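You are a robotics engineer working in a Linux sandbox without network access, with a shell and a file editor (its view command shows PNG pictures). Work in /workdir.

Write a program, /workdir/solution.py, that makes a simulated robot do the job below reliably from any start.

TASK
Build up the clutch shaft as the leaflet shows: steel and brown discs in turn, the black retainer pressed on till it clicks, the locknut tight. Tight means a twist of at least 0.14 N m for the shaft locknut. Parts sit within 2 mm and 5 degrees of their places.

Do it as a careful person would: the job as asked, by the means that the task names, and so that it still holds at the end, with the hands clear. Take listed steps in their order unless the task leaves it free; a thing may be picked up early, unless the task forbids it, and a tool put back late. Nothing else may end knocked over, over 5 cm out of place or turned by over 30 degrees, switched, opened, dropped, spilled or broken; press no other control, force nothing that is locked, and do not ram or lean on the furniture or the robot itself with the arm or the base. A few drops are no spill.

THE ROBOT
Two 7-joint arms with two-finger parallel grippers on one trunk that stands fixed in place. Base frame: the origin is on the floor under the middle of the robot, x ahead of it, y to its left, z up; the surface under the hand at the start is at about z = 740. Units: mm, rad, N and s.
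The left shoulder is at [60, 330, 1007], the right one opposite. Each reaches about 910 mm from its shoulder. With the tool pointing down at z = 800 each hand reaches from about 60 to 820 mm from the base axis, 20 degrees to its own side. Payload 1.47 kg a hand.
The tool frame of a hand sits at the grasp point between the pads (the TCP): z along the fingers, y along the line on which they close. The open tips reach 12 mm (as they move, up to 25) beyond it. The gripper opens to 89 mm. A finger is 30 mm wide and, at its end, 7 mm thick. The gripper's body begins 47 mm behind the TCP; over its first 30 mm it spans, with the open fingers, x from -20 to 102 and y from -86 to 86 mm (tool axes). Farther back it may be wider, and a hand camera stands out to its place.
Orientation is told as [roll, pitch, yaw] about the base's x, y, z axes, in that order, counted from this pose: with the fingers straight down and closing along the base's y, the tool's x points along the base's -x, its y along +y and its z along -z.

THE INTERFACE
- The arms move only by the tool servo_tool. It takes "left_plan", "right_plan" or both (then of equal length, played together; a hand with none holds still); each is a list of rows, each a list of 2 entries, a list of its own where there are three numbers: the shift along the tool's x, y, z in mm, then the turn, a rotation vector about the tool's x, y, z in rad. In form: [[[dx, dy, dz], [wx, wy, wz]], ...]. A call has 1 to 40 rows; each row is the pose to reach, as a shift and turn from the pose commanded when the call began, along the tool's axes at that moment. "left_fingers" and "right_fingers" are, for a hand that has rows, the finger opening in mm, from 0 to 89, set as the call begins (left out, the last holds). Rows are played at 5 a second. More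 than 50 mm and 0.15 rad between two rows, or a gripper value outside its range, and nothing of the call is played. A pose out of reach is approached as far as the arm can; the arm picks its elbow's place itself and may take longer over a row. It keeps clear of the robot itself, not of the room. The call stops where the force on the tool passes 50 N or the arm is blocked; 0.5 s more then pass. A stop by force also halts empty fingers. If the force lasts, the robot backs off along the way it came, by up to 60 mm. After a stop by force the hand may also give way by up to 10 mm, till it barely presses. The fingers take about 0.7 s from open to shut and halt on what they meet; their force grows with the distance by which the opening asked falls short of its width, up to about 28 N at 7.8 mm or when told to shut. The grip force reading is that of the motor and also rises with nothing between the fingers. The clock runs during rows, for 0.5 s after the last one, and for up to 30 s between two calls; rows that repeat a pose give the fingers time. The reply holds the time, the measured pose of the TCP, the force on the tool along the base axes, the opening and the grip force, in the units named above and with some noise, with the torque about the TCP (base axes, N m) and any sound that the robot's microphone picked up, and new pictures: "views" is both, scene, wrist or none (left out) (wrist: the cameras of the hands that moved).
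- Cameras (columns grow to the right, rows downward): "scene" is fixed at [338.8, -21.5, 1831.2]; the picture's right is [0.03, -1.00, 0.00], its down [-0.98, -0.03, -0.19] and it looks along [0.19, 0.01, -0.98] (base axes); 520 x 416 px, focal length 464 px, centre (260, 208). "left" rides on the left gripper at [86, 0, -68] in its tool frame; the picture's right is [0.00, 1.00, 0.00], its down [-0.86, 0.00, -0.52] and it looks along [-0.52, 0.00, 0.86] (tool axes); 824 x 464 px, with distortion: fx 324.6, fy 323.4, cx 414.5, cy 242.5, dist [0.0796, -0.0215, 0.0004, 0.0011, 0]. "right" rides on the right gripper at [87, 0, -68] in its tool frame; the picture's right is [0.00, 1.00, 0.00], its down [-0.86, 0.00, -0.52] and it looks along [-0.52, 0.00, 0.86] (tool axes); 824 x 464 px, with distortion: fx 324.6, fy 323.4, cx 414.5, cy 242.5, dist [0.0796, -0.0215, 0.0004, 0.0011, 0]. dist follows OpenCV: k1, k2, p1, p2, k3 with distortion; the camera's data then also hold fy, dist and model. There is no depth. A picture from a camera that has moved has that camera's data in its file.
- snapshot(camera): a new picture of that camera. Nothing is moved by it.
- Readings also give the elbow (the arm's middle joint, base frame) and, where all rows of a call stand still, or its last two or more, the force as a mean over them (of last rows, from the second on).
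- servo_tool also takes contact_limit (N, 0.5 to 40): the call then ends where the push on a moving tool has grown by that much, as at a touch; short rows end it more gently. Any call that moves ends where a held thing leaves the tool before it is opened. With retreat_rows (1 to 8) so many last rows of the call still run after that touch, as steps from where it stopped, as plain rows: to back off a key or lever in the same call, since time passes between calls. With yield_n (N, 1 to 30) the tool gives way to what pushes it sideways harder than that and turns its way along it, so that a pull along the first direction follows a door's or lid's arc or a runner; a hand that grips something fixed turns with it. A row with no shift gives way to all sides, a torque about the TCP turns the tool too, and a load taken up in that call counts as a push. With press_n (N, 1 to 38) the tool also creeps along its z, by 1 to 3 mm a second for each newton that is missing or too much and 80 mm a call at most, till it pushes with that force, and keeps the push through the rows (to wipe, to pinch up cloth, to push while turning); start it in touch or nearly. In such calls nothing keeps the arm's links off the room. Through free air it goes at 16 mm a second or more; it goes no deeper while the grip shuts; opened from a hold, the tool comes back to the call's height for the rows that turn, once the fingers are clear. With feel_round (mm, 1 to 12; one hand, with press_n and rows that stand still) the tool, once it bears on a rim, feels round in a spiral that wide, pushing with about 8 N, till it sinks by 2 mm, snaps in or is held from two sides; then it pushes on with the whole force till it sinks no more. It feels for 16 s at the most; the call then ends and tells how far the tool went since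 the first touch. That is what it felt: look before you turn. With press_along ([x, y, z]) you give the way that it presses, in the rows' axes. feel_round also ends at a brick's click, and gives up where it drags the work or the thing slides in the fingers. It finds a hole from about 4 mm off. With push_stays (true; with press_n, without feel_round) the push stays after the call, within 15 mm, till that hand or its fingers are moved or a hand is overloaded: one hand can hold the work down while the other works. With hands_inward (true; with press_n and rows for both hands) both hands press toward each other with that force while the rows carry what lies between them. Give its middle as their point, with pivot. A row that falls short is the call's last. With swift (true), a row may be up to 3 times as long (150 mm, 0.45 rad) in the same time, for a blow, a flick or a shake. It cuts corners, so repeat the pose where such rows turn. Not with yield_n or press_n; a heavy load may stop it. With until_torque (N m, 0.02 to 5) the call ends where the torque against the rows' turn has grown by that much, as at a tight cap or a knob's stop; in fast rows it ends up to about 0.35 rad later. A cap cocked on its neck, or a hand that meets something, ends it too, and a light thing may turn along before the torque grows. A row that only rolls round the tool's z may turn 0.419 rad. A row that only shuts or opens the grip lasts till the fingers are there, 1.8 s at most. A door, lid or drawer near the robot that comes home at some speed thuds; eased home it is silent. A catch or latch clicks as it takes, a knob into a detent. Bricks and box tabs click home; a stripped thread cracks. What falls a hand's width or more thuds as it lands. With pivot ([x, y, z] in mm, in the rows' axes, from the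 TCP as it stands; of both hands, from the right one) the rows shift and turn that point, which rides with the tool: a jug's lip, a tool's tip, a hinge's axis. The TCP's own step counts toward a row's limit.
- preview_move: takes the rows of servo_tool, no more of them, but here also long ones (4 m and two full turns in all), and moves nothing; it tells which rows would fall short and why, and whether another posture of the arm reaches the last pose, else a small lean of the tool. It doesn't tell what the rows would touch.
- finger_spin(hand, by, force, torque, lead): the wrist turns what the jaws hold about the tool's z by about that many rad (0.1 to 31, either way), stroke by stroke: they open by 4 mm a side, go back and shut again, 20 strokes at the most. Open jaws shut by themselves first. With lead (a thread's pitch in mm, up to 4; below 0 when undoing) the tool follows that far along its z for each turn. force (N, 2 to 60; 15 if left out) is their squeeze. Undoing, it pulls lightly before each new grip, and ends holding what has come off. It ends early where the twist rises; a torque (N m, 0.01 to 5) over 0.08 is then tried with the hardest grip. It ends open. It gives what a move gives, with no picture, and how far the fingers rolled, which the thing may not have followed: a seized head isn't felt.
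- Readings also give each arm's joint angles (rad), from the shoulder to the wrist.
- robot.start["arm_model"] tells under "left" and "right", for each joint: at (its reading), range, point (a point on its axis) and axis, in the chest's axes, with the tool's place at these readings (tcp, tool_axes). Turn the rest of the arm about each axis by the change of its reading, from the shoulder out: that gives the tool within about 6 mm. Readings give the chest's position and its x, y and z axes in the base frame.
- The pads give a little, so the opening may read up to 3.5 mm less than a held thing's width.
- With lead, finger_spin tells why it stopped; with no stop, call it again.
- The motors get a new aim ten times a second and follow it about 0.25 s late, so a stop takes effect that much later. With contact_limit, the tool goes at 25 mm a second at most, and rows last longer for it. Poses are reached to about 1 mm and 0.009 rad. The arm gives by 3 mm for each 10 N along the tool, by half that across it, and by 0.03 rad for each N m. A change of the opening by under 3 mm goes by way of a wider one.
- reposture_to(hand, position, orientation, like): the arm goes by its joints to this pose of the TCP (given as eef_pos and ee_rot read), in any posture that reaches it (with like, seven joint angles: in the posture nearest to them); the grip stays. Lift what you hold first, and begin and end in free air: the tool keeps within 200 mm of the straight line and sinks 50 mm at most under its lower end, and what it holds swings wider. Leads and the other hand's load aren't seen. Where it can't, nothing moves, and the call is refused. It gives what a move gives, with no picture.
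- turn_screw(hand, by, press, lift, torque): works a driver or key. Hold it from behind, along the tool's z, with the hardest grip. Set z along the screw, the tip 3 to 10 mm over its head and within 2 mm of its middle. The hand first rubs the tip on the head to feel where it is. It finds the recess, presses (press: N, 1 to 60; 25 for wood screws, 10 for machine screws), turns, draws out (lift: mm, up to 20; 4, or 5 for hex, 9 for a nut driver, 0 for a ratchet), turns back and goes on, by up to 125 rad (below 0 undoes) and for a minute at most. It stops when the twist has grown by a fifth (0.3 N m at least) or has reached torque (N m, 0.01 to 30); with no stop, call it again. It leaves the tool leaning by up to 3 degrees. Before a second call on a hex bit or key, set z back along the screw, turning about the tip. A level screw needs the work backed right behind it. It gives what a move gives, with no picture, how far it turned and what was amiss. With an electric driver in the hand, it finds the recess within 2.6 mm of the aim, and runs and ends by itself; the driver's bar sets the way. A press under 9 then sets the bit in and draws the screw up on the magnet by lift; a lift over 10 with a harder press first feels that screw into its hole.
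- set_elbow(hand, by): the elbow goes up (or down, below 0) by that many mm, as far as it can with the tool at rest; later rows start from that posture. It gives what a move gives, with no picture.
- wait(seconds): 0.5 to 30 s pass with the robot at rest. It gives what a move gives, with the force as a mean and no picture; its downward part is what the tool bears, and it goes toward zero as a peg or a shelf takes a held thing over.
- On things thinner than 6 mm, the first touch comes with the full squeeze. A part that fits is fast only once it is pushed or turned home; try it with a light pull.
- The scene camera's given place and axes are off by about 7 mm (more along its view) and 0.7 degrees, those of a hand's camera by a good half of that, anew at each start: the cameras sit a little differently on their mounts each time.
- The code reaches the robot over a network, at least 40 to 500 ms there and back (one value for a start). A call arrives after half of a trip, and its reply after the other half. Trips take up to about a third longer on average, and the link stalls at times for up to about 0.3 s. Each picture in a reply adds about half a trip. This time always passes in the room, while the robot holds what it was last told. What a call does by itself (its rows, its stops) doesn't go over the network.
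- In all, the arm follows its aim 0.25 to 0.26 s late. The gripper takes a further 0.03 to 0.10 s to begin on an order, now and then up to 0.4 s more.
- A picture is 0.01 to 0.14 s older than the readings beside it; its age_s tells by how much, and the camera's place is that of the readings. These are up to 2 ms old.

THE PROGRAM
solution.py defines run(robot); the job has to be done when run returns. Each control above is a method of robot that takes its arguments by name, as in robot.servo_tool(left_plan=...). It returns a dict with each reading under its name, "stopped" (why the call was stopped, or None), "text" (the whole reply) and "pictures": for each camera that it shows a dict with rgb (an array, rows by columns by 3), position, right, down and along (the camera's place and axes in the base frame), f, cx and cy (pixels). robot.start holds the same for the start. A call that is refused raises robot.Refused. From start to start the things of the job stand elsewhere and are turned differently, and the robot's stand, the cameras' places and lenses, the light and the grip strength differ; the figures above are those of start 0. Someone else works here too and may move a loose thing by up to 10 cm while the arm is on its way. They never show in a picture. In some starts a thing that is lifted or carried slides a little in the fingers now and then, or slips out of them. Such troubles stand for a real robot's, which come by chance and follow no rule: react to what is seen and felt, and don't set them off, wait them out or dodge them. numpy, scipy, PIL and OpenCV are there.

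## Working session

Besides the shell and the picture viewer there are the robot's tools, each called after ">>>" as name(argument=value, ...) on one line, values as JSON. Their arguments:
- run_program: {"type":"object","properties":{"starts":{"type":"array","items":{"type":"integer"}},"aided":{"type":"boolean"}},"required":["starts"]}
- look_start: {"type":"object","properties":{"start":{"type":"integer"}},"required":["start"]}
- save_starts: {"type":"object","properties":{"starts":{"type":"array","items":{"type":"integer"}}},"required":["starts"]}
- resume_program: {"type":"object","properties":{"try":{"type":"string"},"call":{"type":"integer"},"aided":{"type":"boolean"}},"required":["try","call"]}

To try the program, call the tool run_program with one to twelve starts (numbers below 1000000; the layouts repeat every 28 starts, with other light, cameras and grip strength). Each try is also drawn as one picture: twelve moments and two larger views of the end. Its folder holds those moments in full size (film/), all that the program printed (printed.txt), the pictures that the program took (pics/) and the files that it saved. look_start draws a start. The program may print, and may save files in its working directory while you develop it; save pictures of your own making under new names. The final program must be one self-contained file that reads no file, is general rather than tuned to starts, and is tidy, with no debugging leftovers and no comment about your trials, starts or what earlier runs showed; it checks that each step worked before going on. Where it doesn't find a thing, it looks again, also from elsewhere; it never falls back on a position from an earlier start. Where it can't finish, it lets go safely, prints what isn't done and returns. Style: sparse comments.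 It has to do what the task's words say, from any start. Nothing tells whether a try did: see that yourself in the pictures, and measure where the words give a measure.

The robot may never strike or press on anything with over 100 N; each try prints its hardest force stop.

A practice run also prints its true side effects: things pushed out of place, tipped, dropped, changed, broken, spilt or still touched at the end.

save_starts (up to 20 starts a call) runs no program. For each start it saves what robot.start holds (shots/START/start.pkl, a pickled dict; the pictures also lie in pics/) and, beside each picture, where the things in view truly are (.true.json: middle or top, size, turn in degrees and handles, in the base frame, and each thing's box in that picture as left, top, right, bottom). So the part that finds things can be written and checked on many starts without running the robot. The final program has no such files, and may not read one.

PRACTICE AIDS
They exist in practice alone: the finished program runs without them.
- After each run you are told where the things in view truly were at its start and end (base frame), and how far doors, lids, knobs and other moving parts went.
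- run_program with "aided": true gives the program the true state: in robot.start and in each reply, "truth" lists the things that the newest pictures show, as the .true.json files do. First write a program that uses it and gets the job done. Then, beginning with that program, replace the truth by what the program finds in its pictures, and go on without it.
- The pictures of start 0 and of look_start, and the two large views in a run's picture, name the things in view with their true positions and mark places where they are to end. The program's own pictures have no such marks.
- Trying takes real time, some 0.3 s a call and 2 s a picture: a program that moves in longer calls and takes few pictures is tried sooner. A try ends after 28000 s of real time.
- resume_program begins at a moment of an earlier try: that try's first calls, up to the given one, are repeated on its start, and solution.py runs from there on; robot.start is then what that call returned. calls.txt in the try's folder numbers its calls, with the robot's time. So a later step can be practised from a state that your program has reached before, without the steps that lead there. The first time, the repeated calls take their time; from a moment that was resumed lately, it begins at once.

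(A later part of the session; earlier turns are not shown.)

```bash
cd /workdir; ls; cat dev/build.sh; wc -l dev/p?_*.py
```

```text
dev
pics
runs
shots
solution.py
start0
#!/bin/bash
# build.sh [final | RUNDIR N]   (N = parts still to do, for resume_program at the call logged by KEEP N)
cd /workdir/dev
if [ "$1" = final ]; then cat p[0-9]_*.py | grep -v '#D$' | sed 's/#F //' > ../solution.py; else cat p[0-9]_*.py dbg.py > ../solution.py
[ -n "$2" ] && echo "RESUME='/workdir/runs/$1/state$2.pkl'" >> ../solution.py && grep "KEEP $2 " ../runs/$1/log.txt; fi
python -m py_compile ../solution.py && wc -l ../solution.py; rm -rf ../__pycache__
   266 dev/p1_motion.py
   173 dev/p2_camera.py
   133 dev/p3_shapes.py
   152 dev/p4_fit.py
   218 dev/p5_search.py
   269 dev/p6_plan.py
   762 dev/p7_job.py
  1973 total
```

```bash
cd /workdir/dev; cat p1_motion.py p2_camera.py
```

```text
"""Builds up the clutch shaft. Units: mm, rad, N. Poses are 4 x 4 matrices in the base frame."""
from collections import namedtuple
from contextlib import suppress
from functools import cache, cached_property
from itertools import combinations, product

import cv2
import numpy as np
from scipy.optimize import least_squares, linear_sum_assignment
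from scipy.spatial.transform import Rotation

PI = np.pi
UP = np.array([0.0, 0.0, 1.0])
TOOL_DOWN = np.diag([-1.0, 1.0, -1.0])
SIDE = {"left": 1, "right": -1}
LEVELS = TABLE_Z, BOARD_Z, PEG_Z = 740.0, 752.0, 761.0
WRIST = 247.0


class Trouble(Exception):
    """A step that cannot be finished."""


class Mishap(Exception):
    """An attempt that went wrong and can be made again."""


# ---------------------------------------------------------------- geometry

def unit(v):
    v = np.asarray(v, float)
    return v / np.maximum(np.linalg.norm(v, axis=-1, keepdims=True), 1e-9)


def turn(vector):
    return cv2.Rodrigues(np.array(vector, float))[0]


def turn_vector(R):
    return Rotation.from_matrix(R).as_rotvec()


def about_z(angle):
    return turn([0, 0, angle])


def frame(p=(0, 0, 0), R=np.eye(3)):
    T = np.eye(4)
    T[:3, :3], T[:3, 3] = R, p
    return T


def inverse(T):
    return frame(-T[:3, :3].T @ T[:3, 3], T[:3, :3].T)


def apply(T, points):
    return np.asarray(points, float) @ T[:3, :3].T + T[:3, 3]


def shifted(T, by):
    return frame(T[:3, 3] + by, T[:3, :3])


def distance(A, B):
    return np.linalg.norm(A[:3, 3] - B[:3, 3])


def angle_between(a, b):
    return np.arccos(np.clip(unit(a) @ unit(b), -1, 1))


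def swing(a, b):
    """The shortest turn vector that takes direction a to b."""
    axis = np.cross(a, b)
    return (unit(axis) if np.linalg.norm(axis) > 1e-8 else np.array([1.0, 0, 0])) * angle_between(a, b)


def wrap(angle, period=2 * PI):
    return (angle + period / 2) % period - period / 2


def heading(T):
    flat = turn(-swing(UP, T[:3, 2])) @ T[:3, :3]
    return np.arctan2(flat[1, 0], flat[0, 0])


def tool_pose(p, yaw=0.0, lean=0.0):
    """Fingers down, turned by yaw, the tips leaning away from the hand camera."""
    return frame(p, about_z(yaw) @ turn([0, -lean, 0]) @ TOOL_DOWN)


def tip_reach(opening):
    """How far the finger tips stand beyond the TCP."""
    return np.sqrt(55.0 ** 2 - ((opening - 18.6) / 2) ** 2) - 29.8


# ---------------------------------------------------------------- arms

class Arm:
    def __init__(self, robot, name):
        self.robot, self.name, self.side = robot, name, SIDE[name]
        self.reading = robot.start
        self.shoulder = np.array(robot.start["chest position"]) + robot.start["arm_model"][name]["point"][0]
        self.mount_error, self.camera_offset, self.pictures, self.grey = np.zeros(6), np.zeros(3), 0, 0.0
        self.heard = ""
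        self.resync()

    def read(self, key):
        return self.reading[f"{self.name}_{key}"]

    @property
    def opening(self):
        return self.read("grip_width")

    @property
    def twist(self):
        return abs(self.read("joint angles")[2])

    @property
    def force(self):
        return np.array(self.reading.get(f"{self.name}_mean force", self.read("contact_force")))

    def measured(self):
        return frame(self.read("eef_pos"), Rotation.from_euler("xyz", self.read("ee_rot")).as_matrix() @ TOOL_DOWN)

    def resync(self):
        self.aim, self.samples = self.measured(), 1

    def call(self, control, **arguments):
        try:
            self.reading = getattr(self.robot, control)(**arguments)
        except self.robot.Refused as refusal:
            raise Mishap(f"a move was refused ({refusal})") from None
        self.heard += str(self.reading.get("heard", ""))
        return self.reading

    def bearing(self, p):
        return np.arctan2(*(np.asarray(p)[:2] - self.shoulder[:2])[::-1])

    def split(self, T, near=PI):
        """Lean, yaw and roll of a tool pose. The roll runs from one end of the last joint (0) to the other (2 pi)."""
        lean = swing(-UP, T[:3, 2])
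        flat = turn(-lean) @ T[:3, :3] @ TOOL_DOWN
        bearing = self.bearing(T[:3, 3] - WRIST * T[:3, 2])
        roll = near + wrap(self.side * (np.arctan2(flat[1, 0], flat[0, 0]) - bearing) - near)
        return lean, bearing + self.side * roll, roll

    def path(self, stops, step=45.0, angle=0.13):
        poses, A, roll = [], self.aim, self.read("joint angles")[6] + PI
        lean_a, yaw_a, roll = self.split(A, roll)
        for B in stops:
            small = np.linalg.norm(turn_vector(A[:3, :3].T @ B[:3, :3])) < 0.2 and distance(A, B) < 100
            lean_b, yaw_b, roll = self.split(B, roll if small else PI)
            swept = np.hypot(np.linalg.norm(lean_b - lean_a), yaw_b - yaw_a)
            count = int(max(1, np.ceil(distance(A, B) / step), np.ceil(swept / angle)))
            for s in np.arange(1, count + 1) / count:
                R = turn(lean_a + s * (lean_b - lean_a)) @ about_z(yaw_a + s * (yaw_b - yaw_a)) @ TOOL_DOWN
                poses.append(frame(A[:3, 3] + s * (B[:3, 3] - A[:3, 3]), R))
            A, lean_a, yaw_a = B, lean_b, yaw_b
        return poses

    def rows(self, poses):
        rows, last = [], np.zeros(3)
        for T in poses:
            step = inverse(self.aim) @ T
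            w = turn_vector(step[:3, :3])
            last = min((w, w - 2 * PI * unit(w)), key=lambda v: np.linalg.norm(v - last))
            rows.append([step[:3, 3].tolist(), last.tolist()])
        return rows

    def slack(self, poses):
        """How much farther the arm could stretch, by the lengths of its links."""
        z = poses[..., :3, 2]
        wrist = poses[..., :3, 3] - WRIST * z - self.shoulder
        along = (wrist * z).sum(-1)
        return 645 - np.hypot(along, np.linalg.norm(wrist - along[..., None] * z, axis=-1) - 76)

    def strain(self, poses):
        """0 for a comfortable pose, more towards the ends of the reach and of the last joint, 100 beyond them."""
        x, z, slack = poses[..., :3, 0], poses[..., :3, 2], self.slack(poses)
        flat = x - (z - UP) * (x[..., 2] / np.minimum(z[..., 2] - 1, -0.01))[..., None]
        wrist = poses[..., :3, 3] - WRIST * z - self.shoulder
        roll = self.side * (np.arctan2(-flat[..., 1], -flat[..., 0]) - np.arctan2(wrist[..., 1], wrist[..., 0]))
        margin = abs(wrap(roll))
        return (np.maximum(0, 25 - slack) / 20 + 1.5 * np.maximum(0, 1.1 - margin) + 0.1 * (wrap(roll) < 0)
                + np.maximum(0, 260 - np.hypot(wrist[..., 0], wrist[..., 1])) / 50 + 100 * ((slack < 3) | (margin < 0.3)))

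    def can_follow(self, stops):
        poses = self.path(stops, step=400, angle=0.7)
        try:
            reply = self.robot.preview_move(**{f"{self.name}_plan": self.rows(poses)})
        except self.robot.Refused:
            return False
        return "fall short" not in reply["text"]

    def move(self, *stops, step=45.0, rest=0, fingers=None, **options):
        """Goes through the stops on straight lines; tells whether it got to the last."""
        poses = self.path(stops or [self.aim], step=step)
        poses += poses[-1:] * rest
        if fingers is not None:
            options[f"{self.name}_fingers"] = float(np.clip(fingers, 0, 89))
        while poses:
            count = min(len(poses), 40)
            if np.linalg.norm(self.rows(poses[:count])[-1][1]) > 2.8:
                count = min(count, 20)
            batch, poses = poses[:count], poses[count:]
            self.call("servo_tool", **{f"{self.name}_plan": self.rows(batch)}, **options)
            if not self.track([self.aim] + batch):
                return False
        return True

    def track(self, poses):
        """Keeps the estimate of the commanded pose, which single readings give only roughly."""
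        now, goal = self.measured(), poses[-1]
        if self.reading["stopped"]:
            line = np.concatenate([np.linspace(a[:3, 3], b[:3, 3], 40) for a, b in zip(poses, poses[1:])])
            gaps = np.linalg.norm(line - now[:3, 3], axis=1)
            if gaps.min() < 2.5 and np.allclose(poses[0][:3, :3], goal[:3, :3], atol=0.02):
                self.aim = frame(line[gaps.argmin()], goal[:3, :3])
            else:
                self.resync()
            return False
        error = turn_vector(now[:3, :3] @ goal[:3, :3].T)
        free = np.linalg.norm(self.force) < 3.5
        if free and (distance(now, goal) > 4 or np.linalg.norm(error) > 0.04):
            self.resync()
            return False
        self.aim = goal
        if free:
            self.samples = min(self.samples + 1, 7)
            self.aim = frame(goal[:3, 3] + (now[:3, 3] - goal[:3, 3]) / self.samples,
                             turn(error / self.samples) @ goal[:3, :3])
        return True

    def nudge(self, goal, within=(0.3, 0.3, 2)):
        """A fine move. The joints stick and then jump, so it can take several tries."""
        R = goal[:3, :3] @ self.measured()[:3, :3].T @ self.aim[:3, :3]
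        for attempt in range(6):
            error = (goal - self.measured())[:3, 3]
            if np.linalg.norm(error / within) < 1 and (attempt or np.allclose(R, self.aim[:3, :3], atol=0.008)):
                return
            self.move(frame(self.aim[:3, 3] + 0.7 * error, R), rest=1)

    def reposture(self, T):
        """Goes to a pose by the joints, ending with the elbow straight above the line of the arm."""
        joints = self.read("joint angles")
        like = [-self.side * self.bearing(T[:3, 3] - WRIST * T[:3, 2]), 0, 0, joints[3], 0, joints[5], self.split(T)[2] - PI]
        try:
            self.call("reposture_to", hand=self.name, position=T[:3, 3].tolist(), like=[float(q) for q in like],
                      orientation=Rotation.from_matrix(T[:3, :3] @ TOOL_DOWN).as_euler("xyz").tolist())
        except Mishap:
            return False
        self.resync()
        return True

    def grip(self, opening):
        self.move(rest=3, fingers=opening)

    def look(self):
        """A picture, placed so that it agrees with the arm's own readings."""
        picture = self.robot.snapshot(camera=self.name)["pictures"][self.name]
        self.pictures += 1
        gap = np.subtract(self.read("eef_pos"), View(picture, 0, self.mount_error).tool[:3, 3])
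        self.camera_offset += (gap - self.camera_offset) / min(self.pictures, 4)
        return View(picture, self.opening, self.mount_error, self.camera_offset, self.grey)


# ---------------------------------------------------------------- cameras

class View:
    """One picture of a hand camera, with the pose of the tool that took it."""

    MOUNT = frame([86.5, 0, -68.35], turn([0, -0.5438, 0]) @ about_z(PI / 2))

    def __init__(self, picture, opening, mount_error, offset=0.0, grey=0.0):
        self.rgb, self.opening, self.grey = np.ascontiguousarray(picture["rgb"]), opening, grey
        self.K = np.array([[picture["f"], 0, picture["cx"]],
                           [0, picture.get("fy", picture["f"]), picture["cy"]], [0, 0, 1]], float)
        self.dist = np.array(picture.get("dist", np.zeros(5)), float)
        axes = np.array([picture["right"], picture["down"], picture["along"]]).T
        self.given = frame(np.add(picture["position"], offset), Rotation.from_matrix(axes).as_matrix())
        self.tool = self.given @ inverse(self.MOUNT)
        self.fields = {}
        self.remount(mount_error)

    def remount(self, error):
        self.pose = self.given @ frame(error[:3], turn(error[3:]))
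        self.eye, self.axes = self.pose[:3, 3], self.pose[:3, :3]

    def project(self, points):
        q = (np.asarray(points, float) - self.eye) @ self.axes
        depth = np.maximum(q[..., 2], 1e-3)
        x, y = np.clip(q[..., 0] / depth, -1.8, 1.8), np.clip(q[..., 1] / depth, -1.3, 1.3)
        k1, k2, p1, p2, k3 = self.dist
        r = x * x + y * y
        g = 1 + r * (k1 + r * (k2 + r * k3))
        u = x * g + 2 * p1 * x * y + p2 * (r + 2 * x * x)
        v = y * g + p1 * (r + 2 * y * y) + 2 * p2 * x * y
        return np.stack([self.K[0, 0] * u + self.K[0, 2], self.K[1, 1] * v + self.K[1, 2]], -1)

    def normalised(self, pixels):
        flat = cv2.undistortPointsIter(np.asarray(pixels, float).reshape(-1, 1, 2), self.K, self.dist,
                                       None, None, (cv2.TERM_CRITERIA_COUNT, 15, 0)).reshape(-1, 2)
        return np.c_[flat, np.ones(len(flat))]

    def on_level(self, pixels, z):
        rays = self.normalised(pixels) @ self.axes.T
        return self.eye + rays * ((z - self.eye[2]) / np.minimum(rays[:, 2], -1e-3))[:, None]

    def sample(self, image, pixels):
        shape = pixels.shape[:-1]
        flat = pixels.reshape(-1, 2).astype(np.float32)
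        grid = np.resize(flat, (-(-len(flat) // 1024), 1024, 2))
        values = cv2.remap(image, grid, None, cv2.INTER_LINEAR)
        return values.reshape(-1, *image.shape[2:])[:len(flat)].reshape(shape + image.shape[2:])

    def scale(self, point):
        """Pixels for each mm at a point."""
        return self.K[0, 0] / max((point - self.eye) @ self.axes[:, 2], 30)

    def gradient(self, blur):
        """Slopes along x and y of the brightness and of the warmth of the colour."""
        red, green, blue = np.log(self.rgb.astype(np.float32) + 25).transpose(2, 0, 1)
        layers = [cv2.GaussianBlur(layer, (0, 0), blur * wider)
                  for layer, wider in (((red + green + blue) / 3, 1), ((red - blue) * 0.8, 1.2))]
        return np.dstack([cv2.Scharr(layer, -1, *order, scale=blur / 25) for layer in layers for order in ((1, 0), (0, 1))])

    def edge_field(self, blur):
        """Edges as vectors of their doubled angle, about 1 long whatever their contrast."""
        slopes = self.gradient(max(blur, 0.8))
        x, y = slopes[..., ::2], slopes[..., 1::2]
        energy = (slopes ** 2).sum(2)
        norm = 0.7 * (energy + cv2.GaussianBlur(energy, (0, 0), 2.5 + 1.4 * blur) + 0.009 ** 2)
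        field = np.dstack([(x * x - y * y).sum(2), 2 * (x * y).sum(2)]) * (self.clear / norm)[..., None]
        return cv2.GaussianBlur(field, (0, 0), np.clip(blur, 0.4, 2.5))

    def stored(self, make, blur, pixels):
        """Samples a field that is kept as 16-bit integers, to save memory."""
        if (make.__name__, blur) not in self.fields:
            self.fields[make.__name__, blur] = np.round(make(blur) * 1e4).astype(np.int16)
        return self.sample(self.fields[make.__name__, blur], pixels) * np.float32(1e-4)

    def slopes(self, blur, pixels):
        return self.stored(self.gradient, 0.8 * 1.35 ** min(round(np.log(max(blur, 0.8) / 0.8) / 0.3), 7), pixels)

    def edges(self, blur, pixels):
        return self.stored(self.edge_field, round(2 * blur) / 2 if blur < 2 else min(round(blur), 6), pixels)

    def colours(self, pixels):
        """Logarithms of green, and of red and blue over green, against the grey of the table."""
        red, green, blue = np.moveaxis(np.log(self.sample(self.rgb, pixels) + 8.0), -1, 0)
        return np.stack([green, red - green, blue - green], -1) - self.grey

    @cached_property
    def features(self):
        sift = cv2.SIFT_create(2500, contrastThreshold=0.01, enable_precise_upscale=True)
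        keys, codes = sift.detectAndCompute(cv2.cvtColor(self.rgb, cv2.COLOR_RGB2GRAY),
                                            cv2.erode(self.clear, np.ones((15, 15))))
        if not keys:
            return [], []
        return self.normalised([key.pt for key in keys]), np.sqrt(codes / codes.sum(1, keepdims=True))

    @cached_property
    def clear(self):
        """1 where the fingers are not in the way."""
        mask = np.zeros(self.rgb.shape[:2], np.uint8)
        mask[5:-3, 3:-3] = 1
        half, tip = self.opening / 2, tip_reach(self.opening)
        finger = [(half, tip), (half + 7, tip), (half, tip - 50), (half + 17, tip - 45)]
        link = [(half + 4, tip - 36), (half + 20, tip - 38), (half + 26, tip - 50), (half + 4, -60), (55, -60)]
        for side, (section, width) in product((-1, 1), ((finger, 15), (link, 13))):
            corners = [(x, side * y, z) for x in (-width, width) for y, z in section]
            hull = cv2.convexHull(np.round(self.project(apply(self.tool, corners))).astype(np.int32))
            cv2.fillConvexPoly(mask, hull, 0)
            cv2.polylines(mask, [hull], True, 0, 3)
        return mask


def match_views(views):
    """Features seen in two pictures: the numbers of the two views, the two rays, and a weight."""
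    seen = [(n, *view.features) for n, view in enumerate(views) if len(view.features[0]) > 10]
    rows = [np.zeros((0, 9))]
    for (a, rays_a, codes_a), (b, rays_b, codes_b) in combinations(seen, 2):
        likeness = codes_a @ codes_b.T
        best, gaps = likeness.argmax(1), np.sqrt(np.maximum(2 + 2 * np.partition(-likeness, 1)[:, :2], 0))
        good = (gaps[:, 0] < 0.75 * gaps[:, 1]) & (likeness.argmax(0)[best] == np.arange(len(best)))
        if good.sum() > 4 and np.linalg.norm(views[a].eye - views[b].eye) > 15:
            rows.append(np.c_[np.tile([a, b, (1 + good.sum() / 40) ** -0.5], (good.sum(), 1)),
                              rays_a[good], rays_b[best[good]]])
    rows = np.concatenate(rows)
    return rows[:, 0].astype(int), rows[:, 1].astype(int), rows[:, 3:6], rows[:, 6:], rows[:, 2]


def calibrate(views):
    """Finds how the camera really sits on its hand. Returns that, and the matched features as points in space."""
    a, b, rays_a, rays_b, weight = match_views(views)
    given, scale = np.array([view.given for view in views]), np.array([4, 4, 4, 0.006, 0.006, 0.006])

    def meet(error):
        poses = given @ frame(error[:3], turn(error[3:]))
        p, q = (np.einsum("nij,nj->ni", poses[k, :3, :3], unit(rays)) for k, rays in ((a, rays_a), (b, rays_b)))
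        base, normal = poses[b, :3, 3] - poses[a, :3, 3], np.cross(p, q)
        spread = np.linalg.norm(np.c_[np.cross(base, p), np.cross(base, q)], axis=1)
        reach = (np.cross(base, q) * normal).sum(1) / np.maximum((normal ** 2).sum(1), 1e-9)
        gap = views[0].K[0, 0] * (base * normal).sum(1) / spread
        return gap, poses[a, :3, 3] + p * reach[:, None], np.linalg.norm(normal, axis=1) * np.sign(reach)

    def misses(error):
        gap, points, parallax = meet(error)
        return np.r_[gap, (points[:, 2] - BOARD_Z) * parallax / 2]

    def cost(error):
        return weights @ np.log1p((misses(error) / 0.4) ** 2) + 0.2 * ((error / scale) ** 2).sum()

    def solve(error):
        for softness in (2.0, 0.8, 0.4):
            for _ in range(6):
                miss = misses(error)
                J = np.stack([(misses(error + 0.01 * e) - miss) / 0.01 for e in np.diag(scale)], 1)
                w = weights / (softness ** 2 + miss ** 2)
                pull = J.T @ (w * miss) + 0.2 * error / scale
                error = error - scale * np.linalg.solve(J.T @ (J * w[:, None]) + 0.2 * np.eye(6), pull)
        return error

    gap, points, parallax = meet(np.zeros(6))
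    usable = (abs(gap) < 15) & (parallax > 0) & (points[:, 2] > TABLE_Z - 50)
    if usable.sum() < 40:
        raise Mishap("a hand camera sees too little to be calibrated")
    weights = np.r_[usable * weight, 0 * weight]
    error = min(map(solve, np.r_[np.zeros((1, 6)), np.diag(scale), -np.diag(scale)]), key=cost)
    # The features on the board then fix the height.
    gap, points, parallax = meet(error)
    weights = np.r_[usable * weight, ((abs(gap) < 0.8) & (parallax > 0.15) & (abs(points[:, 2] - BOARD_Z) < 5)) * weight]
    error = solve(error)
    for view in views:
        view.remount(error)
    gap, points, parallax = meet(error)
    return error, points[(abs(gap) < 0.8) & (parallax > 0.15)]
```

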